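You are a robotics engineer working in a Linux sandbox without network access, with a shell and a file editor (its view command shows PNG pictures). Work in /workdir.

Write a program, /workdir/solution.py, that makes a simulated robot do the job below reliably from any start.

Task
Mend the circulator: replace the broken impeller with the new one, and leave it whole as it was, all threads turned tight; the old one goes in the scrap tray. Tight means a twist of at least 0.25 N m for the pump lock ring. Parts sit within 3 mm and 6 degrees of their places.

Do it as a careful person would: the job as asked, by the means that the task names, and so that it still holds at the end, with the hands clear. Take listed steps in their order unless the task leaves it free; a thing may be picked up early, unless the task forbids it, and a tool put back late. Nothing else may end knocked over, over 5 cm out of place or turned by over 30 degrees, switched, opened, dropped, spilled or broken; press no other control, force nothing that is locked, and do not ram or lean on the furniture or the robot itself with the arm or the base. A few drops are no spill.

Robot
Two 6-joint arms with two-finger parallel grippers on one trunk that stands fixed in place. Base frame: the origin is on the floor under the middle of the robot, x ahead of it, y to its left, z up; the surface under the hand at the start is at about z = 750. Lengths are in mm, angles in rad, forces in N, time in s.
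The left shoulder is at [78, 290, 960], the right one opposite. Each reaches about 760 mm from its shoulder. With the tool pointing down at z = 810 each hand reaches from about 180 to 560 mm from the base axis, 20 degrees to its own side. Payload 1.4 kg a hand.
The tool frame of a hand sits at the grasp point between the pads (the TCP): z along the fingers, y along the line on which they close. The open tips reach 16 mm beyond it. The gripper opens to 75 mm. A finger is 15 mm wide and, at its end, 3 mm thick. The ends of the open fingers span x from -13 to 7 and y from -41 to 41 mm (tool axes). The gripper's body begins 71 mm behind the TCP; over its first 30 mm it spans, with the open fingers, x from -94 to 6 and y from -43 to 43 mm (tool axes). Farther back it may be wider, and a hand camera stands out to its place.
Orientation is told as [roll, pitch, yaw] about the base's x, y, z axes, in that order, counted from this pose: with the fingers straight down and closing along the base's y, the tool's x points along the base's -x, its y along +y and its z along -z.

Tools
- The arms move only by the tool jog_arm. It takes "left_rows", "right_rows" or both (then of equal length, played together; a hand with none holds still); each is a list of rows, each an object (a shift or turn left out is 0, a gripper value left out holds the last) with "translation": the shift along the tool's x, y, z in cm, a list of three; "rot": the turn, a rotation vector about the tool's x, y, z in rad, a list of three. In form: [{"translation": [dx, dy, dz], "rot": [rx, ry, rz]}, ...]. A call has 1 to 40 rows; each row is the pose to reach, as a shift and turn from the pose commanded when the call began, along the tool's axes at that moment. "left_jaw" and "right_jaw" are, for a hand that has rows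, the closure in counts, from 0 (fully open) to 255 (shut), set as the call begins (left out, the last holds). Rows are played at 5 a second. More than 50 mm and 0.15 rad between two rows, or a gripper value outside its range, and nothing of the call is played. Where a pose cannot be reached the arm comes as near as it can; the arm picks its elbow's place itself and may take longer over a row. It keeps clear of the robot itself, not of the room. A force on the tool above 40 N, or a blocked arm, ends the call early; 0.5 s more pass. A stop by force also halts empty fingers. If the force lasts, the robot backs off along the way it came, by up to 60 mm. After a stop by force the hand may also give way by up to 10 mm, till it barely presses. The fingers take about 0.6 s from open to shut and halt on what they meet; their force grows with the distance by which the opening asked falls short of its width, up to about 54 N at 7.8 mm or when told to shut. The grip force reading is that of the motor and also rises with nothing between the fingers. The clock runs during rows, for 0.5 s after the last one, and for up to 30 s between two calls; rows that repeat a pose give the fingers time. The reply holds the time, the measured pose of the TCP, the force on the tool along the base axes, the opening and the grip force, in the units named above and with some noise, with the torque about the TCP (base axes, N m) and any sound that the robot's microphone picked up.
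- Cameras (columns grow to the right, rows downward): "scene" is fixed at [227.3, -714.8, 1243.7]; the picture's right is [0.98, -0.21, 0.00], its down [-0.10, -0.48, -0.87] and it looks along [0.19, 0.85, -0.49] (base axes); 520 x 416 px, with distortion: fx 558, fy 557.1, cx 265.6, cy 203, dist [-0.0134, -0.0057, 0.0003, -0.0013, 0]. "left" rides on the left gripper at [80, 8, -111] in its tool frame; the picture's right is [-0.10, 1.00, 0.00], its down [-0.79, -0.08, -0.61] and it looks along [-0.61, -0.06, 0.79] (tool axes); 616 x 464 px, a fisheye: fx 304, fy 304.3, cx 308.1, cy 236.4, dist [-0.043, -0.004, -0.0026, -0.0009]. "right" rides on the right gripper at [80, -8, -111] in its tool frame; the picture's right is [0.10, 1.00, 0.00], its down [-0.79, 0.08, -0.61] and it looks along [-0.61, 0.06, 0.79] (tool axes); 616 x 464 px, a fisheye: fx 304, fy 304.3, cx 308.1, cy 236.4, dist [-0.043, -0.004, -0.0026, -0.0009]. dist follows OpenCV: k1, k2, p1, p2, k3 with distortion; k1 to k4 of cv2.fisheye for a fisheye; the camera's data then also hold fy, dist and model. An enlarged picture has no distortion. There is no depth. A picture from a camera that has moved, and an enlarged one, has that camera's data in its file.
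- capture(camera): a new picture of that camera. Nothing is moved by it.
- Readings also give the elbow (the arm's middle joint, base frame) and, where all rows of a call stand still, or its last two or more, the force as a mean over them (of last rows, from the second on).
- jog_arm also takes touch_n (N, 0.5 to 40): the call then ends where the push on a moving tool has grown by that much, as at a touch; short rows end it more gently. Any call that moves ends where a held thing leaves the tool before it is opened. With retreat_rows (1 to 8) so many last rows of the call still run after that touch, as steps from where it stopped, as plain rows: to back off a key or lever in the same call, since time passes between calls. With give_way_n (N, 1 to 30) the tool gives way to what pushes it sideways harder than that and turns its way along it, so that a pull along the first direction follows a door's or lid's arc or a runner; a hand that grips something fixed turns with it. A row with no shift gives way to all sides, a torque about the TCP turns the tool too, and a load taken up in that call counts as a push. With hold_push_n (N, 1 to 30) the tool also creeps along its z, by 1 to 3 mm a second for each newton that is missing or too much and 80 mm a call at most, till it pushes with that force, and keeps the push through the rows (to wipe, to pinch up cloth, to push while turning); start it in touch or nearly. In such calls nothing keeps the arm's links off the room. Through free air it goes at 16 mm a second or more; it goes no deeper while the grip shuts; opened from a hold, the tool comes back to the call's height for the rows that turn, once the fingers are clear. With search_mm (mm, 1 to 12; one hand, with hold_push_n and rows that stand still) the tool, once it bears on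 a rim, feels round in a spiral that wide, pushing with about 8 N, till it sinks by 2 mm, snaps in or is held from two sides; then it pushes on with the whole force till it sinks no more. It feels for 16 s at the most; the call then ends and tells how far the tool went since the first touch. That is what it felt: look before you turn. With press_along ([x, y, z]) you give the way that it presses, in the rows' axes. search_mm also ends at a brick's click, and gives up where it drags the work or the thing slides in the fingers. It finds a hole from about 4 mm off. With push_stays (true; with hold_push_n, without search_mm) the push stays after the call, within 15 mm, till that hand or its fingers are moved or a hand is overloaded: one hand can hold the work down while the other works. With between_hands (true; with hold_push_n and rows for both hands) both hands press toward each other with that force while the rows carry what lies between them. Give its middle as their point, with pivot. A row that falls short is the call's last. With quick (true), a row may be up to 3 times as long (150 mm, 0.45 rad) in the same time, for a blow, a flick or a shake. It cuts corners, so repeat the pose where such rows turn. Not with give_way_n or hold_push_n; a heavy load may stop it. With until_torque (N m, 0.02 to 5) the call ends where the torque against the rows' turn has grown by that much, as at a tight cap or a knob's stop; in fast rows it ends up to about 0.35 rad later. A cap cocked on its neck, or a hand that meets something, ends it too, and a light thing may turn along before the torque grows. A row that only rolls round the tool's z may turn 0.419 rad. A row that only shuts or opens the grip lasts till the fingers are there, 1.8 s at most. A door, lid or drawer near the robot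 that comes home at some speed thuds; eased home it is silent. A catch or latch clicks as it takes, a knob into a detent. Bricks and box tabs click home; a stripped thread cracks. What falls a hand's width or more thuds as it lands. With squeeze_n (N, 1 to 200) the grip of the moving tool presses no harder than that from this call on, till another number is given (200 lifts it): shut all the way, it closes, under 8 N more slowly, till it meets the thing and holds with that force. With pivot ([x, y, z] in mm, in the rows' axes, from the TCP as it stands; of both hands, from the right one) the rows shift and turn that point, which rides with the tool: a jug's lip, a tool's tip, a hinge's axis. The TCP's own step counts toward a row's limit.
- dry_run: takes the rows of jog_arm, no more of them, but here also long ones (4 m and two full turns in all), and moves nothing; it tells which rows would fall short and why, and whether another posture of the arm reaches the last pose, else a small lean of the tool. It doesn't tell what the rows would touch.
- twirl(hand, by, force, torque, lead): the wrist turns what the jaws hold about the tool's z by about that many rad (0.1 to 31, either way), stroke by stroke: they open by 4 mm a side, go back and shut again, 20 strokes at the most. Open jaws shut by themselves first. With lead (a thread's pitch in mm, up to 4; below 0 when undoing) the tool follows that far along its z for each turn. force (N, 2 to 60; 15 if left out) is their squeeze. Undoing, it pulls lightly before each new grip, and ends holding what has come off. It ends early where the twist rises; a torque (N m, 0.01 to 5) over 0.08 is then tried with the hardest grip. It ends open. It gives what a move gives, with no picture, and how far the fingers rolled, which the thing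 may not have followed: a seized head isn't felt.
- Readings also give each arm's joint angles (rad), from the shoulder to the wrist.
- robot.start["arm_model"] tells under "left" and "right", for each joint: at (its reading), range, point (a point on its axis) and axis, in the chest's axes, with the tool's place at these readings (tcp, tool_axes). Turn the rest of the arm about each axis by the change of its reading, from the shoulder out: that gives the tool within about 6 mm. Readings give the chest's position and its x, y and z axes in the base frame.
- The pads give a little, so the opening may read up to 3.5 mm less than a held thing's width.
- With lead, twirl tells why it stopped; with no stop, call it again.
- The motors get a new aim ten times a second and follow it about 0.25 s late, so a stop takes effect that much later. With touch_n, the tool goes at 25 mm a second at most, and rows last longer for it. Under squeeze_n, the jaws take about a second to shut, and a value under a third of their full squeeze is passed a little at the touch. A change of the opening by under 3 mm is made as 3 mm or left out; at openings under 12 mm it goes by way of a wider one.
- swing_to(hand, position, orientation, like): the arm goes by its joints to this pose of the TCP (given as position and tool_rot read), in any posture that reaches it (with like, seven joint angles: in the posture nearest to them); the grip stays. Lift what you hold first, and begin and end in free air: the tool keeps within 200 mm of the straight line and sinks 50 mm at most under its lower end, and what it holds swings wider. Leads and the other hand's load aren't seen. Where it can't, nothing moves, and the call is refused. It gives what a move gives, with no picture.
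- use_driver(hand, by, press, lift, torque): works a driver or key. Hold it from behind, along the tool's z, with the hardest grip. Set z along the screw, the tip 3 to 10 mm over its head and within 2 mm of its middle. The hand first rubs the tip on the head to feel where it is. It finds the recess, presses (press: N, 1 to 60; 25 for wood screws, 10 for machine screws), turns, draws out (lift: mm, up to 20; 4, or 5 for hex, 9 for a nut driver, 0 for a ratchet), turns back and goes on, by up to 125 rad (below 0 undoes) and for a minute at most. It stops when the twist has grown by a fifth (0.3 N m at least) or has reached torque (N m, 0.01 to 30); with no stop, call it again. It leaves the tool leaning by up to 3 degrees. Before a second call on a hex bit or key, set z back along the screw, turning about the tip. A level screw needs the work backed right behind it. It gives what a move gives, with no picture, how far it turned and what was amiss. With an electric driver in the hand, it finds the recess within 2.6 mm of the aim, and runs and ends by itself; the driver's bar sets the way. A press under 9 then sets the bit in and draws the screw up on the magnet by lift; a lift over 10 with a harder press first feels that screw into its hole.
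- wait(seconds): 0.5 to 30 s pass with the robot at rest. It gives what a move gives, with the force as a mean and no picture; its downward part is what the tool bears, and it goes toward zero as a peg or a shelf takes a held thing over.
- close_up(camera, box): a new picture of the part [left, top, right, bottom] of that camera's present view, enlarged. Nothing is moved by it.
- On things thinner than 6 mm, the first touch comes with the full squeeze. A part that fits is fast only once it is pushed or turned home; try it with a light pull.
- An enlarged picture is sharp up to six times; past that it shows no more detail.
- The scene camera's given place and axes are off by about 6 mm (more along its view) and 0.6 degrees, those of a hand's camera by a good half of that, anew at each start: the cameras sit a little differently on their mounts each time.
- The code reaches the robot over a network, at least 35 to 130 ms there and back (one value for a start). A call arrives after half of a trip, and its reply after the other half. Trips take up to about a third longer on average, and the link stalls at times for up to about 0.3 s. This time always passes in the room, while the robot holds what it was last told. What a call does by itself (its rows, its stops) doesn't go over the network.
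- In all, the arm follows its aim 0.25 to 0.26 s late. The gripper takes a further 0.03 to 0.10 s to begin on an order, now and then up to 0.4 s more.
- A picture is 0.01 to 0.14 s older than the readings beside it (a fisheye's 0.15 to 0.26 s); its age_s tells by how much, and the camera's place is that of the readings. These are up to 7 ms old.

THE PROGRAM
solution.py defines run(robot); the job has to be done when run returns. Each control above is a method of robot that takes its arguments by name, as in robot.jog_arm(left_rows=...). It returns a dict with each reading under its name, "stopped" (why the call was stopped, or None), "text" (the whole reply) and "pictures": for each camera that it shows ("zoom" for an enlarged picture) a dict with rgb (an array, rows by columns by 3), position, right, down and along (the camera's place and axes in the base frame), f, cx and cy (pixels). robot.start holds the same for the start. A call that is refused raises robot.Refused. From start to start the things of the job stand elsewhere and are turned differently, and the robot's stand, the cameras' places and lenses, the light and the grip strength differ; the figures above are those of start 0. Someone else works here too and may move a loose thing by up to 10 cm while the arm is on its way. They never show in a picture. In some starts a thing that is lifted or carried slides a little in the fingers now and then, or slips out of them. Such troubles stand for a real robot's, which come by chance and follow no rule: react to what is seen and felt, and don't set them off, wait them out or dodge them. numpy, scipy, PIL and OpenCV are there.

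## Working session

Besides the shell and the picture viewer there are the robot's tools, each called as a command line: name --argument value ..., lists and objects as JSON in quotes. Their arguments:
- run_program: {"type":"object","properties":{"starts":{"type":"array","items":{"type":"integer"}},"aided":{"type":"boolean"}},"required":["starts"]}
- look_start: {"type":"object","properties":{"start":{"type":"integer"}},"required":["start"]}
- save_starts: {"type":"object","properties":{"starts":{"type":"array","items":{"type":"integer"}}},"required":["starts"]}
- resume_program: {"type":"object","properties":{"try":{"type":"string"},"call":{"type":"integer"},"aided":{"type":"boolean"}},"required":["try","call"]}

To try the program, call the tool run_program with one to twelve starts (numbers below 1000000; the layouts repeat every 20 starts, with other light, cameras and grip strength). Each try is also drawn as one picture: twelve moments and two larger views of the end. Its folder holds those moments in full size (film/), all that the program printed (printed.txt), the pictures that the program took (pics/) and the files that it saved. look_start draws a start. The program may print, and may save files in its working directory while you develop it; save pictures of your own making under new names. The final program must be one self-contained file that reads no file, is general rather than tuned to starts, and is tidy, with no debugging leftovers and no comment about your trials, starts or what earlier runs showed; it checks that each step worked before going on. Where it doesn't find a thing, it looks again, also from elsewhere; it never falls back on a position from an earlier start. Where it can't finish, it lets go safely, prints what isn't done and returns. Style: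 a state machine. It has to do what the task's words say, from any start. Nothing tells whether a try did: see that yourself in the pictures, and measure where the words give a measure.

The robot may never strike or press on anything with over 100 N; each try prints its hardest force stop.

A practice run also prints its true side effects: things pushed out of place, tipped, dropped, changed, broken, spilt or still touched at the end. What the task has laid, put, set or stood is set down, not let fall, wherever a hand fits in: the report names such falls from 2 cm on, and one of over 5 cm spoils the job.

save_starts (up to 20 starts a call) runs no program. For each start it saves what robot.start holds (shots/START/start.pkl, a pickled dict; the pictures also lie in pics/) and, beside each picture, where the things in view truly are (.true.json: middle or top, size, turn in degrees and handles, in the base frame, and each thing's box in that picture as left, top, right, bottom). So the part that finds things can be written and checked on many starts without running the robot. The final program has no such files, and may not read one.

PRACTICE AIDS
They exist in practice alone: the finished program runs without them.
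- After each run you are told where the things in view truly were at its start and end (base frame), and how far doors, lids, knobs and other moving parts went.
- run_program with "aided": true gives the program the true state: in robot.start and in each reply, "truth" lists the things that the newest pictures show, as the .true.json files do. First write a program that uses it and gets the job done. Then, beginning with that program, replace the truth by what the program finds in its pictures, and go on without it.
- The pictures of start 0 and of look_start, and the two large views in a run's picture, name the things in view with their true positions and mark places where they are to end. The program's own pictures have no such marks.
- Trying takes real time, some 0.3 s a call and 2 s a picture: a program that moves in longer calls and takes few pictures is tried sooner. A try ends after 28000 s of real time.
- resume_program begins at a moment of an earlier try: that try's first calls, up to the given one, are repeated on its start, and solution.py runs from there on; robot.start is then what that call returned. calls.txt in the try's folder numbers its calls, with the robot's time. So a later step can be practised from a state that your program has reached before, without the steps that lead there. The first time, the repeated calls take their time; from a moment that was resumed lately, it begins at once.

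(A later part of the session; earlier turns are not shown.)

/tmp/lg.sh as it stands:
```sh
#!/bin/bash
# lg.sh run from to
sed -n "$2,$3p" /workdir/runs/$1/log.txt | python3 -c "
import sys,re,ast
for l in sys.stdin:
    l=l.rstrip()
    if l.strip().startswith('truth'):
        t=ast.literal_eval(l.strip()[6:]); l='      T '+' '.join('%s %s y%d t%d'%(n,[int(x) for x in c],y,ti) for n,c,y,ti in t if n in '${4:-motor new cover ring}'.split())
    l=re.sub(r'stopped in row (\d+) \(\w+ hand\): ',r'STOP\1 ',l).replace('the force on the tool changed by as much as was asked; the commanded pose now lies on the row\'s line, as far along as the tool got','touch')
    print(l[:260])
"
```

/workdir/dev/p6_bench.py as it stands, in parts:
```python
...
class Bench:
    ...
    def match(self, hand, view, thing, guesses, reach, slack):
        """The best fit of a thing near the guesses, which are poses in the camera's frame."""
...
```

```bash
cd /workdir; /tmp/lg.sh 021_start46 499 645 "motor ring" | grep -v "fit "
```

```text
== SCREW_DOWN None call 329 t508
   plan right 0.2 0.0
      #330 t512 r 12  at [424.5   6.9 904.4] miss [-0.8  0.8 -3.6] [-0.   0.7 -0.5] F [0.3, 0.3, -0.2] T [-0.01, -0.02, 0.0] gap 75.0 lee 0.32
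   look lock ring from pump [-0.21 -0.08 76.83] tilt [-0.05 -0.07] in tool [ 9.3   1.96 75.5 ] error [  6.65 -12.56  -8.58] [-4.23  3.83  0.41]
      T motor [424, 0, 792] y-97 t0 ring [424, 0, 835] y-169 t0
      #332 t516 r 13  at [427.5   2.9 911.6] miss [ 0.4 -0.2  3.6] [-0.  -0.4  0. ] F [0.0, -0.7, -1.0] T [0.0, 0.0, 0.01] gap 75.0 lee 0.31
      #333 t517 r 3  at [427.5   3.7 886.6] miss [0.4 0.6 0.7] [ 0.1 -0.1  0.3] F [0.6, 0.5, 0.7] T [-0.05, 0.0, 0.0] gap 75.0 lee 0.35
      #334 t518 r 2  at [425.3   3.5 880.8] miss [-1.8  0.4 -1.1] [0.1 0.3 0.3] F [-3.0, -2.8, -0.7] T [0.02, 0.04, 0.03] gap 75.0 lee 0.37
   look lock ring from pump [-0.15 -0.19 77.22] tilt [-0.12  0.09] in tool [ 7.05  0.95 53.26] error [  9.37 -14.28  -8.61] [-4.07  3.67  0.44]
      T motor [424, 0, 792] y-97 t0 ring [424, 0, 835] y-169 t0
      #336 t520 r 2  at [429.7   3.  870.7] miss [ 2.5 -0.1  2.4] [ 0.3  0.  -0.1] F [0.4, 0.3, 0.4] T [-0.02, 0.0, 0.02] gap 75.0 lee 0.38
      #337 t521 r 2  at [426.9   2.3 861.7] miss [-0.3 -0.8 -2.6] [-0.1  0.2 -0. ] F [-0.2, -1.1, -0.5] T [-0.04, 0.02, 0.0] gap 75.0 lee 0.39
   look lock ring from pump [-0.41 -0.28 77.38] tilt [-0.22  0.15] in tool [ 2.9   0.49 34.98] error [  9.56 -14.68  -8.05] [-4.13  3.42  0.38]
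      T motor [424, 0, 792] y-97 t0 ring [424, 0, 835] y-169 t0
      #339 t523 r 2  at [427.5   3.2 859. ] miss [0.6 0.2 2.5] [ 0.1 -0.2 -0. ] F [-0.2, -0.1, 0.4] T [-0.03, 0.0, 0.0] gap 75.0 lee 0.40
      #340 t524 r 2  at [426.5   3.7 852.2] miss [-0.4  0.7  0.2] [ 0.1 -0.1 -0.1] F [0.2, -0.9, -0.9] T [0.01, 0.02, -0.01] gap 75.0 lee 0.41
      #341 t524 r 2  at [426.1   3.3 848. ] miss [-0.8  0.3 -1. ] [ 0.  -0.1 -0.1] F [0.9, -1.1, -0.4] T [0.01, 0.0, 0.02] gap 75.0 lee 0.42
      #342 t526 r 3 {'squeeze_n': 200, 'right_jaw': 255} at [426.6   3.  847.8] miss [ 0.5 -0.3 -0.2] [-0.2  0.   0.1] F [0.6, 1.0, 1.3] T [0.0, 0.31, 0.0] gap 58.5 lee 0.41
      #343 t530 r 19 {'until_torque': 0.3} at [428.3   5.7 846.2] miss [ 1.  -3.8  2.4] [-0.4 -0.2 -0.2] F [-3.6, -3.8, -0.2] T [0.48, -0.8, 0.01] gap 58.5 lee 0.24
      #344 t532 r 3 {'squeeze_n': 200, 'right_jaw': 0} at [428.2   5.6 844.9] miss [-0.1 -0.1 -1.3] [-0.   0.1  0.1] F [-1.8, -0.4, -0.6] T [-0.05, -0.01, -0.01] gap 75.0 lee 0.24
      #345 t537 r 23  at [428.    3.7 865.4] miss [-0.7  3.6 -4.8] [ 0.2  0.2 -0.2] F [2.5, 2.6, -0.7] T [0.0, 0.02, -0.02] gap 75.0 lee 0.38
      #346 t538 r 2  at [427.5   0.3 863.4] miss [-1.2  0.2 -0.8] [-0.2  0.3  0.2] F [0.3, -0.2, -0.8] T [0.01, 0.0, 0.01] gap 75.0 lee 0.39
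      #347 t539 r 2  at [428.8   1.1 863.4] miss [0.1 1.  3.2] [0.1 0.1 0.1] F [0.5, -0.3, -0.5] T [0.02, -0.01, 0.03] gap 75.0 lee 0.39
   look lock ring from pump [-0.41 -0.15 76.29] tilt [-0.35  0.12] in tool [ 3.77  1.32 37.14] error [  8.98 -13.8   -7.96] [-4.14  3.39  1.14]
      T motor [423, 0, 792] y-98 t0 ring [423, 0, 834] y53 t0
      #349 t540 r 2  at [427.1   2.  854.3] miss [ 0.2 -1.1 -1.1] [ 0.1 -0.3 -0. ] F [0.6, 0.8, 0.5] T [-0.03, 0.01, -0.02] gap 75.0 lee 0.41
      #350 t541 r 2  at [427.4   3.  853.3] miss [ 0.5 -0.1  2.4] [ 0.3 -0.4  0. ] F [-0.6, 0.2, 0.2] T [0.02, 0.01, 0.0] gap 75.0 lee 0.41
      #351 t542 r 2  at [427.1   3.  847.1] miss [ 0.2 -0.1 -0.8] [-0.1  0.1 -0. ] F [1.0, 0.0, 0.3] T [0.02, -0.01, -0.01] gap 75.0 lee 0.41
      #352 t544 r 3 {'squeeze_n': 200, 'right_jaw': 255} at [425.7   3.2 846.6] miss [-1.4  0.2 -0.5] [ 0.1  0.4 -0. ] F [-1.2, -0.8, -0.2] T [0.01, 0.05, -0.01] gap 58.5 lee 0.41
      #353 t548 r 19 {'until_torque': 0.3} at [428.7   6.6 845.8] miss [ 0.6 -3.3  3.2] [-0.6 -0.1 -0.1] F [-1.6, 0.0, 1.8] T [0.32, -0.73, 0.04] gap 58.2 lee 0.23
      #354 t550 r 3 {'squeeze_n': 200, 'right_jaw': 0} at [429.6   8.6 844.6] miss [ 0.9  2.  -1.2] [ 0.4 -0.2  0.2] F [0.2, 1.0, -0.4] T [-0.01, 0.02, 0.0] gap 75.0 lee 0.23
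      #355 t555 r 23  at [429.3   1.  864.7] miss [ 0.   0.1 -5.1] [-0.3  0.4 -0.5] F [2.6, 1.2, 1.0] T [-0.04, 0.01, -0.02] gap 75.0 lee 0.38
      #356 t556 r 2  at [428.5   1.6 863.6] miss [-0.8  0.7 -0.2] [-0.1  0.1  0.1] F [-0.2, 0.8, -0.7] T [-0.01, 0.04, -0.01] gap 75.0 lee 0.39
      #357 t557 r 2  at [429.2   1.7 861.8] miss [-0.1  0.8  2. ] [ 0.  -0.   0.1] F [0.7, 1.0, -0.4] T [-0.02, -0.03, 0.0] gap 75.0 lee 0.39
   look lock ring from pump [-0.37 -0.12 75.26] tilt [-0.25  0.13] in tool [ 2.98  3.25 36.61] error [  9.61 -14.58  -8.06] [-4.17  3.41  1.27]
      T motor [423, 1, 792] y-98 t0 ring [423, 1, 833] y-84 t0
      #359 t558 r 2  at [426.5   1.8 852.5] miss [-0.4 -1.3 -1.8] [ 0.1 -0.1  0.2] F [0.5, 1.1, -0.4] T [-0.03, 0.0, 0.01] gap 75.0 lee 0.41
      #360 t559 r 2  at [427.2   3.1 852.6] miss [ 0.3 -0.   2.8] [ 0.3 -0.2  0.2] F [0.6, -0.8, -0.8] T [0.0, 0.04, -0.01] gap 75.0 lee 0.41
      #361 t560 r 2  at [428.1   4.1 849.1] miss [1.2 1.  2.3] [-0.  -0.1 -0.2] F [-1.2, -0.7, 0.8] T [0.02, 0.0, 0.04] gap 75.0 lee 0.41
      #362 t561 r 2  at [427.8   4.  846. ] miss [ 0.9  0.9 -0.3] [-0.  -0.1 -0.2] F [0.4, 0.1, 0.5] T [0.03, -0.01, 0.0] gap 75.0 lee 0.41
      #363 t562 r 3 {'squeeze_n': 200, 'right_jaw': 255} at [426.4   4.2 844.9] miss [-1.4  0.2 -1.1] [0.2 0.2 0.1] F [1.7, -0.4, 2.4] T [0.08, 0.46, 0.05] gap 58.5 lee 0.42
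      #364 t567 r 19 {'until_torque': 0.3} at [428.4   5.6 843.8] miss [ 0.2 -3.1  2.9] [-0.4 -0.2  0.6] F [-2.1, -2.3, -0.9] T [0.41, -0.73, 0.03] gap 58.5 lee 0.23
      #365 t568 r 3 {'squeeze_n': 200, 'right_jaw': 0} at [428.2   7.1 842.5] miss [-0.2  1.5 -1.3] [ 0.1 -0.  -0.5] F [-0.8, -1.6, -0.5] T [-0.04, -0.01, 0.03] gap 75.0 lee 0.22
      #366 t573 r 23  at [429.4  -0.4 863.9] miss [ 0.4 -0.3 -3.9] [-0.2  0.1 -0.1] F [0.1, -0.3, -0.3] T [0.04, 0.03, -0.01] gap 75.0 lee 0.39
      #367 t574 r 2  at [429.4   0.1 863.6] miss [0.4 0.2 1.8] [-0.2 -0.   0. ] F [0.7, -0.6, -0.4] T [0.03, 0.0, -0.02] gap 75.0 lee 0.39
      #368 t575 r 2  at [428.5   0.1 856.9] miss [-0.5  0.2 -0.9] [0.3 0.3 0. ] F [1.0, 1.5, 0.4] T [-0.02, -0.04, -0.03] gap 75.0 lee 0.40
   look lock ring from pump [-0.34 -0.05 74.24] tilt [-0.3   0.13] in tool [ 0.81  2.29 33.25] error [  9.83 -15.02  -8.04] [-4.2   3.39  1.64]
      T motor [423, 1, 792] y-99 t0 ring [423, 1, 832] y138 t0
      #370 t577 r 2  at [427.3   3.3 855.1] miss [0.4 0.  1.7] [ 0.2 -0.   0.1] F [0.6, 0.6, -0.2] T [0.04, 0.01, 0.06] gap 75.0 lee 0.41
      #371 t578 r 2  at [426.3   3.  848.9] miss [-0.6 -0.3  0. ] [ 0.2 -0.   0.1] F [-0.3, 0.0, -0.1] T [0.04, -0.01, 0.0] gap 75.0 lee 0.42
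      #372 t579 r 2  at [427.    3.6 846.6] miss [0.1 0.3 0.7] [-0.1  0.   0.1] F [0.2, -1.5, 1.2] T [0.01, -0.01, 0.02] gap 75.0 lee 0.41
      #373 t580 r 3 {'squeeze_n': 200, 'right_jaw': 255} at [426.5   4.4 846.3] miss [-0.5  0.8 -0.3] [ 0.2  0.  -0.1] F [0.8, 0.8, 0.2] T [-0.01, 0.12, 0.01] gap 58.5 lee 0.41
      #374 t585 r 19 {'until_torque': 0.3} at [429.    5.2 844.3] miss [ 0.8 -3.3  2. ] [-0.6 -0.1  0.1] F [-3.1, -2.0, 0.8] T [0.43, -0.75, 0.01] gap 58.5 lee 0.22
      #375 t586 r 3 {'squeeze_n': 200, 'right_jaw': 0} at [428.1   6.1 842.6] miss [-0.9  0.9 -1.7] [-0.1  0.   0.2] F [-0.2, -0.3, 0.5] T [0.02, 0.0, 0.0] gap 75.0 lee 0.22
      #376 t591 r 23  at [430.6   0.3 865.8] miss [ 1.1  0.9 -2.5] [ 0.  -0.1 -0.5] F [-0.8, 0.6, -0.1] T [0.03, 0.0, -0.03] gap 75.0 lee 0.38
      #377 t592 r 2  at [429.5   0.3 862.4] miss [-0.   0.9  0.1] [-0.2  0.  -0.3] F [0.1, -0.2, 0.4] T [-0.01, 0.01, -0.01] gap 75.0 lee 0.39
      #378 t593 r 2  at [429.1  -0.7 857.6] miss [-0.4 -0.1 -0.7] [ 0.2 -0.1  0. ] F [0.7, 0.1, 0.2] T [-0.01, 0.02, 0.01] gap 75.0 lee 0.40
   look lock ring from pump [-0.27 -0.13 73.33] tilt [-0.32  0.21] in tool [ 0.7   3.36 34.66] error [ 10.22 -15.28  -8.17] [-4.23  3.43  1.86]
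      T motor [423, 1, 792] y-99 t0 ring [423, 1, 831] y1 t0
      #380 t595 r 2  at [427.9   2.9 855.7] miss [ 0.9 -0.3  3.3] [0.5 0.1 0.4] F [-0.7, 0.0, -1.0] T [0.01, 0.01, -0.02] gap 75.0 lee 0.41
      #381 t596 r 2  at [427.4   2.9 848.6] miss [ 0.4 -0.3  0.7] [-0.1 -0.3  0.1] F [-0.9, -0.8, 0.0] T [-0.03, -0.01, 0.0] gap 75.0 lee 0.42
      #382 t597 r 2  at [426.5   3.4 844.4] miss [-0.5  0.2 -0.5] [-0.3  0.1  0.1] F [0.1, 1.1, 1.3] T [-0.02, -0.02, 0.01] gap 75.0 lee 0.41
      #383 t598 r 3 {'squeeze_n': 200, 'right_jaw': 255} at [426.3   3.5 843.5] miss [-0.2  0.1 -0.9] [0.3 0.1 0.1] F [0.1, -0.1, 0.1] T [-0.04, 0.02, 0.07] gap 57.9 lee 0.42
      #384 t602 r 19 {'until_torque': 0.3} at [428.    6.5 841.8] miss [ 0.2 -2.8  2.3] [-0.9 -0.3  0.1] F [-3.4, -2.2, 0.5] T [0.4, -0.83, 0.04] gap 57.9 lee 0.22
      #385 t604 r 3 {'squeeze_n': 200, 'right_jaw': 0} at [428.1   8.2 840.8] miss [ 0.1  1.7 -1. ] [ 0.3 -0.1 -0.5] F [-0.6, 0.0, -0.1] T [-0.01, 0.02, 0.01] gap 75.0 lee 0.21
      #386 t609 r 23  at [428.1   2.2 859.7] miss [-0.5  1.5 -6.1] [ 0.5  0.6 -0. ] F [-0.3, 0.3, -0.3] T [0.0, 0.02, -0.01] gap 75.0 lee 0.39
      #387 t610 r 2  at [428.2   0.2 859.5] miss [-0.4 -0.5 -0.3] [-0.1  0.3 -0.1] F [0.6, 0.1, -0.6] T [-0.02, -0.01, 0.02] gap 75.0 lee 0.39
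      #388 t611 r 2  at [428.9   1.2 859.7] miss [0.3 0.5 3.9] [ 0.1  0.  -0.1] F [0.5, 0.5, 0.4] T [-0.02, 0.01, 0.01] gap 75.0 lee 0.40
   look lock ring from pump [-0.34 -0.24 72.53] tilt [-0.26  0.19] in tool [ 2.87  3.4  37.6 ] error [ 11.19 -16.16  -7.97] [-4.19  3.41  2.09]
      T motor [422, 2, 792] y-99 t0 ring [422, 2, 830] y-137 t0
      #390 t612 r 2  at [427.6   2.4 851.8] miss [ 0.6 -0.6  0.2] [-0.1 -0.3  0.4] F [1.1, 0.6, -0.1] T [0.0, 0.03, 0.03] gap 75.0 lee 0.41
      #391 t613 r 2  at [428.2   3.6 850.3] miss [1.2 0.6 3.2] [ 0.2 -0.4  0.3] F [0.6, -0.2, 0.0] T [-0.02, -0.01, 0.02] gap 75.0 lee 0.41
      #392 t614 r 2  at [426.6   2.9 843.6] miss [-0.4 -0.1 -0.5] [-0.1  0.1 -0.1] F [0.7, 1.3, 0.3] T [-0.03, -0.03, 0.02] gap 75.0 lee 0.42
      #393 t615 r 3 {'squeeze_n': 200, 'right_jaw': 255} at [427.    2.9 843.6] miss [0.4 0.  0. ] [ 0.2  0.2 -0.1] F [1.0, 0.3, 1.2] T [0.02, 0.38, 0.04] gap 58.5 lee 0.42
      #394 t620 r 19 {'until_torque': 0.3} at [428.    5.6 841.2] miss [ 1.  -3.6  1.6] [-0.5 -0.7 -0.2] F [-2.0, -3.3, 1.2] T [0.37, -0.7, 0.04] gap 58.5 lee 0.20
      #395 t621 r 3 {'squeeze_n': 200, 'right_jaw': 0} at [426.6   7.8 840.5] miss [-1.4  2.2 -0.7] [0.3 0.4 0. ] F [-0.6, -0.9, -0.8] T [0.01, -0.01, -0.01] gap 75.0 lee 0.20
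      #396 t626 r 23  at [427.6   0.4 859.6] miss [-1.2  0.5 -5.6] [-0.4  0.4 -0.5] F [-0.8, -0.5, -0.6] T [0.01, -0.01, 0.02] gap 75.0 lee 0.39
      #397 t627 r 2  at [429.1   0.4 859.6] miss [0.3 0.5 0.4] [-0.1  0.3  0.3] F [-0.4, 0.2, -0.6] T [-0.04, 0.02, -0.04] gap 75.0 lee 0.39
      #398 t628 r 2  at [427.4  -0.3 853.3] miss [-1.4 -0.2 -1.9] [-0.2  0.1  0.4] F [0.2, 0.2, 0.8] T [-0.01, 0.0, 0.03] gap 75.0 lee 0.41
   look lock ring from pump [-0.43 -0.11 71.44] tilt [-0.37  0.19] in tool [ 0.01  0.85 32.11] error [ 10.79 -16.15  -8.36] [-4.26  3.37  2.29]
      T motor [422, 2, 792] y-99 t0 ring [422, 2, 829] y85 t0
      #400 t630 r 2  at [428.2   3.  851.9] miss [ 1.4 -0.1  1.4] [ 0.6 -0.1  0.2] F [0.1, 1.3, -0.1] T [0.02, 0.03, 0.05] gap 75.0 lee 0.41
      #401 t631 r 2  at [427.1   4.2 850.4] miss [0.3 1.1 4.4] [ 0.3  0.  -0.2] F [-0.1, -0.8, 0.8] T [0.0, -0.02, -0.02] gap 75.0 lee 0.41
      #402 t632 r 2  at [426.9   2.7 842. ] miss [ 0.1 -0.4 -1. ] [-0.  -0.4 -0.3] F [-0.8, -0.2, -0.1] T [-0.03, 0.05, -0.01] gap 75.0 lee 0.43
      #403 t633 r 3 {'squeeze_n': 200, 'right_jaw': 255} at [426.9   2.2 841.9] miss [ 0.  -0.5 -0.1] [-0.1  0.2 -0.1] F [0.7, 0.5, 0.3] T [-0.08, 0.27, 0.01] gap 57.6 lee 0.42
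      #404 t643 r 40 {'until_torque': 0.3} at [419.3  17.2 840.6] miss [-7.   7.5  2.6] [0.6 0.3 2.7] F [-4.4, -0.2, -0.6] T [0.52, -0.85, 0.18] gap 57.6 lee 0.28
      #405 t644 r 2 {'until_torque': 0.3} at [419.4  16.6 840.4] miss [-7.2  6.8  2.5] [0.7 0.6 1.7] F [-4.1, -0.2, -0.4] T [0.3, -0.75, 0.3] gap 57.6 lee 0.21
      #406 t645 r 3 {'squeeze_n': 200, 'right_jaw': 0} at [432.4   4.9 840.2] miss [ 13.  -11.7  -0.2] [-0.6 -1.2 -4. ] F [0.0, -1.0, 0.2] T [0.02, 0.02, 0.03] gap 74.7 lee 0.17
      #407 t650 r 23  at [420.3   8.6 857.4] miss [ 0.7 -2.7 -7. ] [-1.   0.3 -0.3] F [-1.6, -1.2, -1.2] T [0.03, -0.01, 0.01] gap 74.7 lee 0.39
      #408 t651 r 2  at [420.3  11.3 856.7] miss [ 0.7 -0.  -1.7] [-0.4  0.2 -0.2] F [0.3, 0.4, -0.5] T [0.0, -0.01, -0.01] gap 74.7 lee 0.39
      #409 t652 r 2  at [418.4  11.7 853.5] miss [-1.2  0.4 -0.9] [0.2 0.2 0.1] F [0.2, 0.1, 0.0] T [-0.04, 0.03, -0.04] gap 74.7 lee 0.41
   pump placed [416.07  21.39 750.  ] [  -0.     -0.   -111.11]
   look lock ring from pump [-0.4   0.5  70.46] tilt [-0.53  0.29] in tool [-2.51  5.4  34.18] error [ 10.79 -16.15  -8.37] [-4.8   3.17  2.26]
      T motor [411, 17, 792] y-113 t0 ring [411, 17, 828] y-51 t0
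      #411 t654 r 2  at [414.3  19.9 852.4] miss [-0.4  0.8  2.9] [ 0.2 -0.2  0.2] F [-0.3, -0.1, -0.8] T [0.01, -0.02, -0.01] gap 74.7 lee 0.41
      #412 t655 r 2  at [415.8  19.7 848.7] miss [1.1 0.6 3.7] [ 0.4 -0.2  0.1] F [1.5, 1.0, 0.9] T [0.0, 0.04, 0.0] gap 74.7 lee 0.41
      #413 t656 r 2  at [413.9  19.1 842. ] miss [-0.8  0.  -0. ] [-0.1 -0.1  0.1] F [1.1, 0.2, -0.1] T [0.0, 0.02, 0.02] gap 74.7 lee 0.42
      #414 t658 r 3 {'squeeze_n': 200, 'right_jaw': 255} at [414.6  18.3 838.6] miss [ 0.7 -0.8 -3.4] [-0.1  0.1 -0.1] F [0.2, 0.1, 0.0] T [-0.02, 0.05, 0.04] gap 58.2 lee 0.42
      #415 t659 r 40 {'until_torque': 0.3} at [415.2  17.6 838.5] miss [ 0.3 -6.9  3.8] [ -0.    0.  132.9] F [-1.5, 1.6, -0.5] T [-0.19, -0.12, -0.1] gap 58.2 lee 0.42 STOP3 the torque grew by the amount asked; the commanded pose is now the measured one
      #416 t660 r 3 {'squeeze_n': 200, 'right_jaw': 0} at [415.2  17.6 838.5] miss [0. 0. 0.] [0.  0.1 0. ] F [-0.9, 0.6, -0.2] T [0.0, -0.01, 0.0] gap 75.0 lee 0.42
      #417 t664 r 14  at [413.1  18.8 861.1] miss [-0.2 -1.1 -1.4] [-0.2 -0.   0.5] F [-2.8, -2.9, -0.1] T [0.04, -0.03, -0.02] gap 75.0 lee 0.39
      #418 t664 r 2  at [414.   20.1 858. ] miss [0.7 0.2 1.5] [ 0.1 -0.3  0.3] F [0.6, -0.1, 0.2] T [-0.04, 0.02, 0.04] gap 75.0 lee 0.40
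      #419 t666 r 2  at [414.   20.6 854.8] miss [0.7 0.7 2.3] [ 0.3 -0.2 -0.1] F [-0.2, -0.4, -0.1] T [0.06, 0.01, -0.03] gap 75.0 lee 0.40
   look lock ring from pump [-0.53 -0.19 69.99] tilt [-0.56 -0.18] in tool [ 2.12 -1.59 34.83] error [  7.12 -14.97  -8.68] [-4.36  2.96  2.64]
      T motor [411, 17, 792] y-113 t0 ring [411, 17, 828] y-52 t0
      #421 t667 r 2  at [411.7  19.9 847.7] miss [-0.7 -0.9 -1.3] [-0.3  0.4 -0. ] F [1.0, 0.5, 0.9] T [0.01, 0.02, -0.01] gap 75.0 lee 0.40
      #422 t668 r 2  at [412.7  21.5 844. ] miss [ 0.3  0.7 -0.5] [ 0.1  0.  -0. ] F [-0.8, -0.1, -1.0] T [-0.02, -0.01, 0.0] gap 75.0 lee 0.40
      #423 t669 r 2  at [412.5  21.5 842.1] miss [0.1 0.7 0.6] [ 0.1  0.1 -0.1] F [0.4, 0.7, 0.1] T [0.0, 0.01, -0.02] gap 75.0 lee 0.41
== TIGHTEN None call 423 t669
      #424 t670 r 3 {'squeeze_n': 200, 'right_jaw': 255} at [412.5  20.  840.9] miss [ 0.  -1.5 -1.2] [-0.3 -0.2  0.2] F [0.3, 1.2, 0.2] T [-0.15, 0.0, 0.0] gap 58.2 lee 0.41
      #425 t672 r 4  at [412.2  20.2 840.8] miss [-0.2  0.1 -0.1] [0.  0.2 2.1] F [-0.4, -2.1, -0.3] T [0.2, 0.04, 0.32] gap 58.2 lee 0.41
      #426 t673 r 4  at [412.3  20.2 840.8] miss [ 0.1 -0.2  0. ] [-0.1 -0.1  1.4] F [-0.1, -1.2, -0.6] T [0.2, 0.02, 0.44] gap 58.2 lee 0.41
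      #427 t674 r 4  at [412.   20.7 841. ] miss [-0.3  0.3  0.2] [-0.   0.   0.1] F [1.5, 1.0, 0.4] T [-0.04, -0.01, 0.55] gap 58.2 lee 0.41
   twists [0.0, 0.32, 0.44, 0.55]
      #428 t676 r 3 {'squeeze_n': 200, 'right_jaw': 0} at [410.5  21.3 839.3] miss [-1.5  0.6 -1.7] [ 0.2  0.3 -3.2] F [0.1, 0.1, -0.3] T [-0.03, 0.01, 0.03] gap 75.0 lee 0.41
      #429 t678 r 8  at [411.4  21.8 908.4] miss [0.9 0.5 0.4] [ 0.1 -0.  -0.4] F [-0.8, -0.9, -0.3] T [0.04, 0.0, 0.01] gap 75.0 lee 0.29
   look lock ring from pump [-0.24 -0.06 69.83] tilt [-0.3  -0.37] in tool [13.77 -1.06 87.38] error [  7.87 -14.51  -8.88] [-4.44  3.38  3.09]
      T motor [411, 17, 792] y-113 t0 ring [411, 17, 828] y-55 t0
== CHOOSE None call 430 t678
== INSPECT None call 430 t678
```

```bash
cd /workdir; grep -n "==" runs/021_start30/log.txt | sed -n 18,60p; L=$(grep -n "== SCREW_DOWN" runs/021_start30/log.txt | head -1 | cut -d: -f1); /tmp/lg.sh 021_start30 $L $((L+85)) "motor ring" | grep -v "fit "
```

```text
293:== CHOOSE new impeller call 190 t326
294:== TAKE cover call 190 t326
317:== CHOOSE cover call 205 t348
318:== FIT cover call 205 t348
353:== CHOOSE cover call 228 t372
354:== TAKE lock ring call 228 t372
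377:== CHOOSE lock ring call 243 t395
378:== FIT lock ring call 243 t395
423:== CHOOSE lock ring call 271 t431
424:== SCREW_DOWN None call 271 t431
460:== RECOVER None call 290 t464
468:== CHOOSE None call 293 t470
469:== SCREW_DOWN None call 293 t470
503:== RECOVER None call 312 t501
511:== CHOOSE None call 315 t507
512:== SCREW_DOWN None call 315 t507
546:== RECOVER None call 334 t538
554:== CHOOSE None call 337 t544
555:== SCREW_DOWN None call 337 t544
590:== RECOVER None call 356 t575
599:== CHOOSE None call 359 t581
600:== SCREW_DOWN None call 359 t581
634:== RECOVER None call 378 t612
643:== CHOOSE None call 381 t618
644:== SCREW_DOWN None call 381 t618
683:== TIGHTEN None call 405 t656
711:== CHOOSE None call 428 t688
712:== SCREW_DOWN None call 428 t688
750:== TIGHTEN None call 451 t718
763:== CHOOSE None call 459 t728
764:== INSPECT None call 459 t728
== SCREW_DOWN None call 271 t431
   plan left 0.2 0.0
      #272 t436 l 13  at [360.   91.  909.7] miss [-1.1 -2.7  1.7] [-0.6  0.2 -0.5] F [0.7, 0.5, 1.2] T [0.02, 0.04, -0.02] gap 75.0 lee 0.61
   look lock ring from pump [-0.72 -0.14 77.09] tilt [0.39 0.02] in tool [16.68 12.64 80.85] error [1.74 2.57 1.22] [-1.93  0.64  5.25]
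      T motor [358, 92, 792] y-77 t0 ring [358, 92, 835] y-115 t0
      #274 t440 l 13  at [362.9  92.8 909.5] miss [0.1 2.1 1.5] [ 0.1 -0.2  0.2] F [-2.2, 1.4, 0.0] T [-0.01, 0.04, -0.06] gap 75.0 lee 0.24
      #275 t442 l 3  at [364.   90.9 886.7] miss [1.2 0.2 0.5] [ 0.1 -0.2  0.4] F [0.1, 0.6, 0.2] T [0.03, 0.0, -0.01] gap 75.0 lee 0.24
      #276 t442 l 2  at [362.4  89.9 882.5] miss [-0.4 -0.8  0.3] [-0.3 -0.   0. ] F [0.9, -1.1, 0.3] T [0.03, -0.01, -0.02] gap 75.0 lee 0.24
   look lock ring from pump [-0.11 -0.2  76.95] tilt [-0.19  0.33] in tool [11.2   8.35 54.29] error [10.55  3.62  1.19] [-1.09 -0.76  5.81]
      T motor [358, 92, 792] y-77 t0 ring [358, 92, 835] y-115 t0
      #278 t445 l 3  at [363.8  91.2 867.6] miss [ 0.6  0.5 -0.5] [ 0.3 -0.1  0. ] F [0.1, -0.9, 0.0] T [-0.02, 0.01, -0.02] gap 75.0 lee 0.25
      #279 t446 l 2  at [363.2  90.3 864.1] miss [ 0.  -0.4  0. ] [-0.1 -0.1 -0.3] F [1.0, -0.8, 0.7] T [0.0, 0.0, 0.02] gap 75.0 lee 0.26
   look lock ring from pump [-0.31 -0.29 76.86] tilt [-0.29  0.2 ] in tool [ 4.48  0.32 37.4 ] error [10.4   3.83  1.5 ] [-0.87 -0.85  5.8 ]
      T motor [358, 92, 792] y-77 t0 ring [358, 92, 835] y-115 t0
      #281 t447 l 2  at [362.9  90.6 857.1] miss [-0.1  0.   1.1] [0.1 0.2 0.1] F [0.4, -0.8, 0.6] T [0.01, -0.02, 0.01] gap 75.0 lee 0.25
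      #282 t448 l 2  at [362.9  89.7 851.4] miss [-0.1 -0.9 -0.1] [-0.3 -0.1  0. ] F [1.2, -1.0, 0.1] T [0.03, 0.0, -0.01] gap 75.0 lee 0.25
      #283 t449 l 2  at [362.5  91.2 848. ] miss [-0.5  0.6 -0.5] [0.2 0.1 0. ] F [-0.3, 0.0, 0.6] T [0.04, 0.01, 0.0] gap 75.0 lee 0.25
      #284 t451 l 3 {'squeeze_n': 200, 'left_jaw': 255} at [363.5  91.  847.8] miss [ 1.  -0.2 -0.2] [-0.  -0.1  0. ] F [-0.7, 0.2, 0.2] T [-0.04, -0.03, 0.01] gap 57.7 lee 0.25
      #285 t455 l 20 {'until_torque': 0.3} at [373.  92. 847.] miss [ 9.6 -4.3  3.2] [-0.4 -2.8  0.1] F [-1.0, -1.7, 1.1] T [0.31, -0.57, 0.04] gap 57.7 lee 0.71
      #286 t457 l 3 {'squeeze_n': 200, 'left_jaw': 0} at [366.5  93.8 846.8] miss [-6.5  1.8 -0.2] [ 0.   1.7 -0.2] F [0.1, 0.5, 0.8] T [0.02, -0.04, 0.03] gap 74.8 lee 0.71
      #287 t462 l 25  at [370.7  88.6 866.6] miss [-3.2  2.5 -4.5] [ 0.5  1.1 -0.2] F [0.3, 0.4, 0.0] T [0.01, -0.01, 0.0] gap 74.8 lee 0.26
      #288 t463 l 2  at [372.9  86.3 864.1] miss [-1.   0.2 -1. ] [0.1 0.2 0.2] F [0.8, -0.4, 0.3] T [-0.02, -0.02, -0.04] gap 74.8 lee 0.25
      #289 t464 l 2  at [374.7  85.  863.2] miss [ 0.8 -1.1  2.1] [-0.2 -0.3  0.2] F [1.5, -0.7, 0.7] T [0.05, 0.04, -0.04] gap 74.8 lee 0.25
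   look lock ring from pump [-0.1  -0.17 75.93] tilt [-0.11  0.29] in tool [ 2.2  12.27 37.6 ] error [10.28  4.1   1.53] [-0.89 -0.49  5.85]
      T motor [358, 92, 792] y-77 t0 ring [358, 92, 834] y95 t0
   TROUBLE the lock ring has moved
== RECOVER None call 290 t464
      #291 t467 l 6  at [373.8  86.7 903.3] miss [-0.8  1.4 -4.7] [ 0.3  0.6 -0. ] F [0.0, 0.3, 0.2] T [-0.02, -0.02, 0.02] gap 74.8 lee 0.26
   plan left 0.2 0.0
      #292 t470 l 13  at [361.6  94.6 909.3] miss [0.5 1.  1.3] [ 0.  -0.2  0.2] F [-1.0, 0.5, -0.1] T [-0.01, -0.05, 0.02] gap 74.8 lee 0.59
   look lock ring from pump [-0.91 -0.06 76.12] tilt [ 0.43 -0.02] in tool [ 6.12  1.69 83.16] error [2.19 3.13 1.14] [-1.76  0.38  5.58]
      T motor [358, 92, 792] y-77 t0 ring [358, 92, 834] y95 t0
== CHOOSE None call 293 t470
== SCREW_DOWN None call 293 t470
   plan left 0.2 0.0
      #294 t473 l 3  at [359.9  92.  910.3] miss [-0.6 -1.6  2.3] [-0.8 -0.3 -0.3] F [-0.3, 1.3, -0.1] T [0.01, -0.01, -0.01] gap 74.8 lee 0.58
   look lock ring from pump [-0.81 -0.13 76.16] tilt [0.41 0.02] in tool [12.53  3.69 83.27] error [1.64 2.28 1.12] [-1.8   0.45  5.42]
      T motor [358, 92, 792] y-77 t0 ring [358, 92, 834] y95 t0
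      #296 t477 l 13  at [363.9  90.7 908.7] miss [ 1.2 -0.   0.7] [ 0.3 -0.1 -0. ] F [0.4, -1.5, 0.8] T [0.03, 0.03, -0.01] gap 74.8 lee 0.25
      #297 t478 l 3  at [362.6  90.6 886.2] miss [-0.1 -0.1  1. ] [ 0.4  0.  -0.1] F [0.4, -1.0, 0.8] T [-0.01, 0.04, -0.02] gap 74.8 lee 0.25
      #298 t479 l 2  at [362.7  90.5 881.6] miss [ 0.  -0.2  0.4] [-0.1  0.  -0.1] F [0.2, -0.5, 0.7] T [0.05, 0.02, -0.01] gap 74.8 lee 0.25
   look lock ring from pump [-0.17 -0.28 75.97] tilt [-0.16  0.31] in tool [11.51  8.06 54.55] error [10.01  2.82  1.3 ] [-1.02 -0.81  5.65]
      T motor [358, 92, 792] y-77 t0 ring [358, 92, 834] y95 t0
      #300 t481 l 3  at [362.6  92.  864.6] miss [-0.5  1.3 -2.5] [0.1 0.3 0.3] F [1.8, -1.1, -0.6] T [0.0, 0.01, 0.01] gap 74.8 lee 0.25
      #301 t482 l 2  at [362.6  90.9 864.1] miss [-0.5  0.2  1. ] [-0.1  0.2  0.2] F [-0.3, -0.6, 0.3] T [0.01, 0.0, -0.01] gap 74.8 lee 0.25
   look lock ring from pump [-0.37 -0.35 75.87] tilt [-0.23  0.26] in tool [ 5.86 -0.43 37.76] error [10.31  3.79  1.24] [-0.83 -0.88  5.84]
      T motor [358, 92, 792] y-77 t0 ring [358, 92, 834] y95 t0
      #303 t484 l 2  at [364.2  89.4 855.3] miss [ 1.3 -1.2  0.4] [-0.3 -0.6 -0. ] F [-0.6, 0.4, 0.3] T [0.05, 0.0, 0.01] gap 74.8 lee 0.25
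      #304 t485 l 2  at [362.2  90.6 850.4] miss [-0.7  0.  -0. ] [ 0.2  0.2 -0. ] F [-0.1, 0.0, 0.4] T [0.01, -0.01, -0.01] gap 74.8 lee 0.25
      #305 t486 l 2  at [362.8  90.5 847.9] miss [-0.1 -0.1  0.5] [0.1 0.2 0. ] F [-0.1, 1.3, -0.6] T [0.01, -0.02, 0.03] gap 74.8 lee 0.25
      #306 t487 l 3 {'squeeze_n': 200, 'left_jaw': 255} at [363.3  90.1 847.2] miss [ 0.5 -0.4 -0.7] [-0.3 -0.  -0.1] F [-1.3, 0.4, 0.2] T [-0.01, 0.01, 0.02] gap 58.2 lee 0.26
      #307 t492 l 20 {'until_torque': 0.3} at [372.5  93.1 846.6] miss [ 9.5 -4.2  3.4] [-0.1 -2.8  0. ] F [-1.8, 0.4, 1.2] T [-0.02, -0.53, 0.08] gap 58.2 lee 0.71
      #308 t493 l 3 {'squeeze_n': 200, 'left_jaw': 0} at [366.3  95.6 845. ] miss [-6.2  2.5 -1.6] [0.  1.9 0.1] F [0.3, 0.2, 0.4] T [0.0, -0.01, 0.0] gap 75.0 lee 0.71
      #309 t499 l 24  at [370.4  89.3 868.4] miss [-3.   1.8 -2.2] [ 0.1  0.5 -0.3] F [0.0, 0.5, -0.7] T [-0.04, -0.04, 0.03] gap 75.0 lee 0.27
      #310 t500 l 2  at [371.9  87.9 864.9] miss [-1.5  0.4  0.3] [ 0.1  0.4 -0.2] F [-0.2, 1.3, 0.4] T [0.02, 0.0, 0.0] gap 75.0 lee 0.27
      #311 t501 l 2  at [374.3  86.6 861.1] miss [ 0.9 -0.9  0.5] [-0.1 -0.1  0.1] F [-0.3, 1.3, 0.0] T [-0.02, 0.03, 0.0] gap 75.0 lee 0.26
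   look lock ring from pump [-0.09 -0.29 75.02] tilt [-0.05  0.65] in tool [ 2.76 12.02 36.36] error [10.56  3.26  1.31] [-1.06 -0.6   5.77]
      T motor [358, 92, 792] y-77 t0 ring [358, 92, 833] y-54 t0
   TROUBLE the lock ring has moved
== RECOVER None call 312 t501
      #313 t504 l 6  at [373.8  87.  903.3] miss [-0.8  0.9 -4.7] [0.3 0.6 0.1] F [-0.1, -0.4, -0.5] T [0.02, 0.03, -0.01] gap 75.0 lee 0.26
   plan left 0.2 0.0
      #314 t507 l 13  at [363.1  94.1 908.8] miss [2.  0.4 0.8] [ 0.1 -0.4  0.5] F [0.7, 0.6, 0.7] T [-0.02, 0.02, 0.01] gap 75.0 lee 0.59
   look lock ring from pump [-0.76 -0.1  75.08] tilt [ 0.34 -0.1 ] in tool [ 7.41  1.41 83.71] error [2.39 3.15 1.2 ] [-1.73  0.48  5.64]
```

```bash
cd /workdir; cat > /tmp/strokes.py <<'E'
import sys,re,glob,ast,numpy as np
for d in sorted(glob.glob('/workdir/runs/%s_*'%sys.argv[1])):
    st=None; out={}; mot={}
    for l in open(d+'/log.txt'):
        if l.startswith('=='): st=l.split()[1]
        m=re.match(r'\s+#(\d+) t\d+ (\w) (\d+) (.*?)at \[(.*?)\] miss \[(.*?)\] \[(.*?)\] F (\[.*?\]) T (\[.*?\]) gap (\S+)',l)
        if m and st in('UNSCREW','SCREW_DOWN') and 55<float(m[10])<61 and 'squeeze' not in m[4] and int(m[3])>5:
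            T=np.array(eval(m[9]));F=np.array(eval(m[8]))
            out.setdefault(st,[]).append('%s%s:%.1f/%.2f/%.0f'%(m[2],m[3],np.hypot(*T[:2]),T[2],F[2]))
        if l.strip().startswith('truth'):
            for n,c,y,ti in ast.literal_eval(l.strip()[6:]):
                if n=='motor': mot.setdefault(st,[]).append((c[0],c[1],y))
    print(d[-7:])
    for k,v in out.items():
        print('   ',k,' '.join(v), '| pump', np.round(np.subtract(mot[k][-1],mot[k][0])))
E
python3 /tmp/strokes.py 021
```

```text
start29
    UNSCREW r17:0.1/0.01/1 r17:0.5/0.05/1 r17:0.2/0.00/1 r17:0.6/-0.03/-1 r17:0.3/-0.03/1 r17:0.1/-0.02/1 r17:0.1/-0.04/0 r17:0.3/-0.03/1 r17:0.1/0.00/-0 r17:0.1/0.01/0 r10:0.0/-0.02/-0 | pump [0. 0. 0.]
    SCREW_DOWN r17:0.9/0.02/-1 r17:0.9/-0.03/2 r17:0.8/0.03/-1 r17:1.0/0.07/-0 r17:0.9/-0.01/-0 r17:0.9/-0.05/0 r17:1.0/-0.02/0 r37:0.8/-0.02/1 | pump [-1.  1. -1.]
start30
    UNSCREW l20:0.3/-0.01/1 l20:0.8/0.02/-0 l20:1.0/-0.04/3 l20:0.5/-0.07/0 l20:0.6/-0.05/-1 l20:0.4/-0.07/0 l20:0.9/0.00/-0 l20:0.0/-0.02/-0 l10:0.0/0.00/-1 | pump [0. 0. 0.]
    SCREW_DOWN l20:0.6/0.04/1 l20:0.5/0.08/1 l20:0.7/0.04/2 l20:0.8/0.07/2 l20:0.8/0.05/1 l40:0.4/0.05/1 l40:0.2/-0.11/-0 | pump [0. 0. 0.]
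start31
    UNSCREW l18:1.1/-0.04/1 l18:1.1/0.00/-1 l18:1.2/0.00/1 l18:0.9/-0.03/-1 l18:0.8/-0.04/0 l18:0.5/-0.02/-0 l18:0.7/-0.01/1 l18:1.2/-0.01/-1 l18:0.0/-0.03/1 l10:0.0/-0.01/-1 | pump [-1. -1.  1.]
    SCREW_DOWN l17:0.3/0.05/3 l17:0.5/0.00/-0 l17:0.3/0.05/1 l17:0.4/0.04/1 l17:0.3/0.01/0 l17:0.3/0.07/-0 l38:0.3/0.02/0 l38:0.2/-0.13/0 | pump [0. 0. 0.]
start32
    UNSCREW l19:0.7/-0.01/-0 l19:0.6/0.01/0 l19:0.1/-0.04/2 l19:0.5/0.01/1 l19:1.0/-0.01/0 l19:0.1/-0.03/0 l19:0.1/-0.03/0 l19:0.0/0.00/0 l19:0.0/-0.01/-0 l10:0.0/0.00/-1 | pump [0. 0. 0.]
    SCREW_DOWN l19:0.5/0.05/0 l19:0.2/0.03/1 l19:0.3/-0.02/-1 l19:0.2/0.08/3 l19:0.1/0.07/2 l19:0.4/0.00/2 l40:0.2/-0.08/-0 | pump [0. 0. 0.]
start33
    UNSCREW l17:0.9/-0.06/-1 l17:0.9/-0.04/1 l17:1.0/-0.02/-0 l17:0.9/-0.04/1 l17:1.2/0.06/-0 l17:0.9/-0.02/0 l17:0.8/-0.03/-1 l17:0.9/0.03/0 l17:0.1/0.00/1 l17:0.0/0.01/0 l10:0.0/-0.01/-0 | pump [ 0. -1.  0.]
    SCREW_DOWN l17:0.2/0.07/-0 l17:0.2/0.05/0 l17:0.2/0.05/0 l17:0.1/0.03/0 l17:0.2/0.06/2 l17:0.5/0.07/0 l17:0.4/0.04/1 l37:0.3/0.00/-0 l37:0.4/-0.03/-0 | pump [0. 0. 0.]
start34
    UNSCREW l20:0.9/-0.05/0 l20:0.9/0.00/-0 l20:0.9/-0.01/-1 l20:0.7/0.00/2 l20:0.9/0.02/0 l20:0.8/-0.04/0 l20:0.7/0.04/0 l20:0.0/0.01/-2 l10:0.0/0.01/0 | pump [-1.  0.  1.]
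    SCREW_DOWN l20:0.0/0.04/0 l20:0.4/0.04/-0 l20:0.3/0.02/3 l20:0.5/0.08/1 l20:0.5/0.05/-0 l40:0.1/0.03/0 l40:0.3/-0.09/1 | pump [ 0. -1. -1.]
start36
    UNSCREW l19:0.8/-0.01/1 l19:0.8/-0.01/-1 l19:0.9/-0.04/0 l19:0.8/-0.01/1 l19:1.0/-0.04/2 l19:0.7/0.02/2 l19:0.9/-0.04/-0 l19:0.0/0.00/-0 l19:0.0/-0.02/1 l10:0.0/0.00/-1 | pump [ 0. -1.  1.]
    SCREW_DOWN l19:0.1/0.02/2 l19:0.2/0.06/-0 l19:0.1/-0.01/-0 l19:0.0/0.06/2 l19:0.2/0.02/1 l19:0.1/-0.03/0 l40:0.2/-0.03/-0 | pump [0. 0. 0.]
start37
    UNSCREW r16:0.6/-0.06/-1 r16:0.6/-0.06/-1 r16:0.3/-0.06/-0 r16:0.6/-0.03/0 r16:0.6/-0.07/1 r16:0.1/-0.04/1 r16:0.3/-0.03/1 r16:0.6/-0.04/1 r16:0.6/-0.01/0 r16:0.0/0.00/1 r10:0.0/-0.01/0 | pump [0. 0. 0.]
    SCREW_DOWN r16:0.9/0.01/-1 r16:0.9/-0.02/0 r16:0.8/-0.11/1 r16:1.0/0.01/0 r16:1.0/0.01/-0 r16:1.0/0.00/2 r16:1.0/-0.04/0 r16:1.0/-0.01/1 r35:0.4/0.01/-0 | pump [0. 0. 0.]
start38
    UNSCREW l19:0.8/-0.02/0 l19:0.8/-0.02/1 l19:0.8/-0.02/0 l19:0.1/0.01/0 l19:0.7/-0.02/0 l19:0.8/0.04/0 l19:0.8/0.03/0 l19:0.0/0.02/0 l10:0.1/-0.01/0 | pump [-2. -1.  2.]
    SCREW_DOWN l19:0.4/0.03/3 l19:0.2/0.06/2 l19:0.2/0.10/3 l19:0.4/0.04/1 l19:0.4/0.06/1 l19:0.2/0.05/1 l40:0.2/-0.05/1 | pump [0. 0. 0.]
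start39
    UNSCREW r19:0.5/0.00/0 r19:0.4/-0.11/3 r19:0.0/-0.04/-0 r19:0.2/-0.05/0 r19:0.1/-0.06/1 r19:0.1/-0.07/1 r19:0.0/-0.04/-0 r19:0.0/0.01/-0 r19:0.0/0.00/1 r10:0.0/0.05/-1 | pump [0. 0. 0.]
    SCREW_DOWN r19:0.8/0.02/1 r19:0.8/-0.01/2 r19:0.7/0.04/1 r19:0.7/0.03/0 r19:0.7/0.06/1 r19:0.7/0.02/2 r40:0.6/-0.03/1 | pump [ 0.  0. -1.]
start41
    UNSCREW l20:0.9/-0.01/1 l20:0.7/-0.04/2 l20:0.2/-0.05/-0 l20:0.8/-0.06/1 l20:0.4/-0.06/2 l20:0.8/-0.02/1 l20:0.1/-0.06/2 l20:0.0/0.03/-0 l10:0.0/0.01/-1 | pump [0. 0. 0.]
    SCREW_DOWN l20:0.2/0.07/2 l20:0.7/0.06/-0 l20:0.3/0.05/-0 l20:0.6/0.07/-1 l20:0.2/0.02/0 l40:0.4/0.09/-0 l40:0.2/0.05/-2 | pump [ 0.  0. -1.]
start46
    UNSCREW r19:0.5/-0.08/1 r19:0.3/-0.11/4 r19:0.1/-0.01/-1 r19:0.1/-0.01/0 r19:0.1/-0.11/-0 r19:0.1/-0.06/3 r19:0.2/-0.05/0 r19:0.0/0.02/-1 r10:0.0/-0.03/-0 | pump [0. 0. 0.]
    SCREW_DOWN r19:0.9/0.01/-0 r19:0.8/0.04/2 r19:0.8/0.03/-1 r19:0.9/0.01/1 r19:0.9/0.04/0 r19:0.8/0.04/1 r40:1.0/0.18/-1 r40:0.2/-0.10/-0 | pump [-13.  17. -16.]
```

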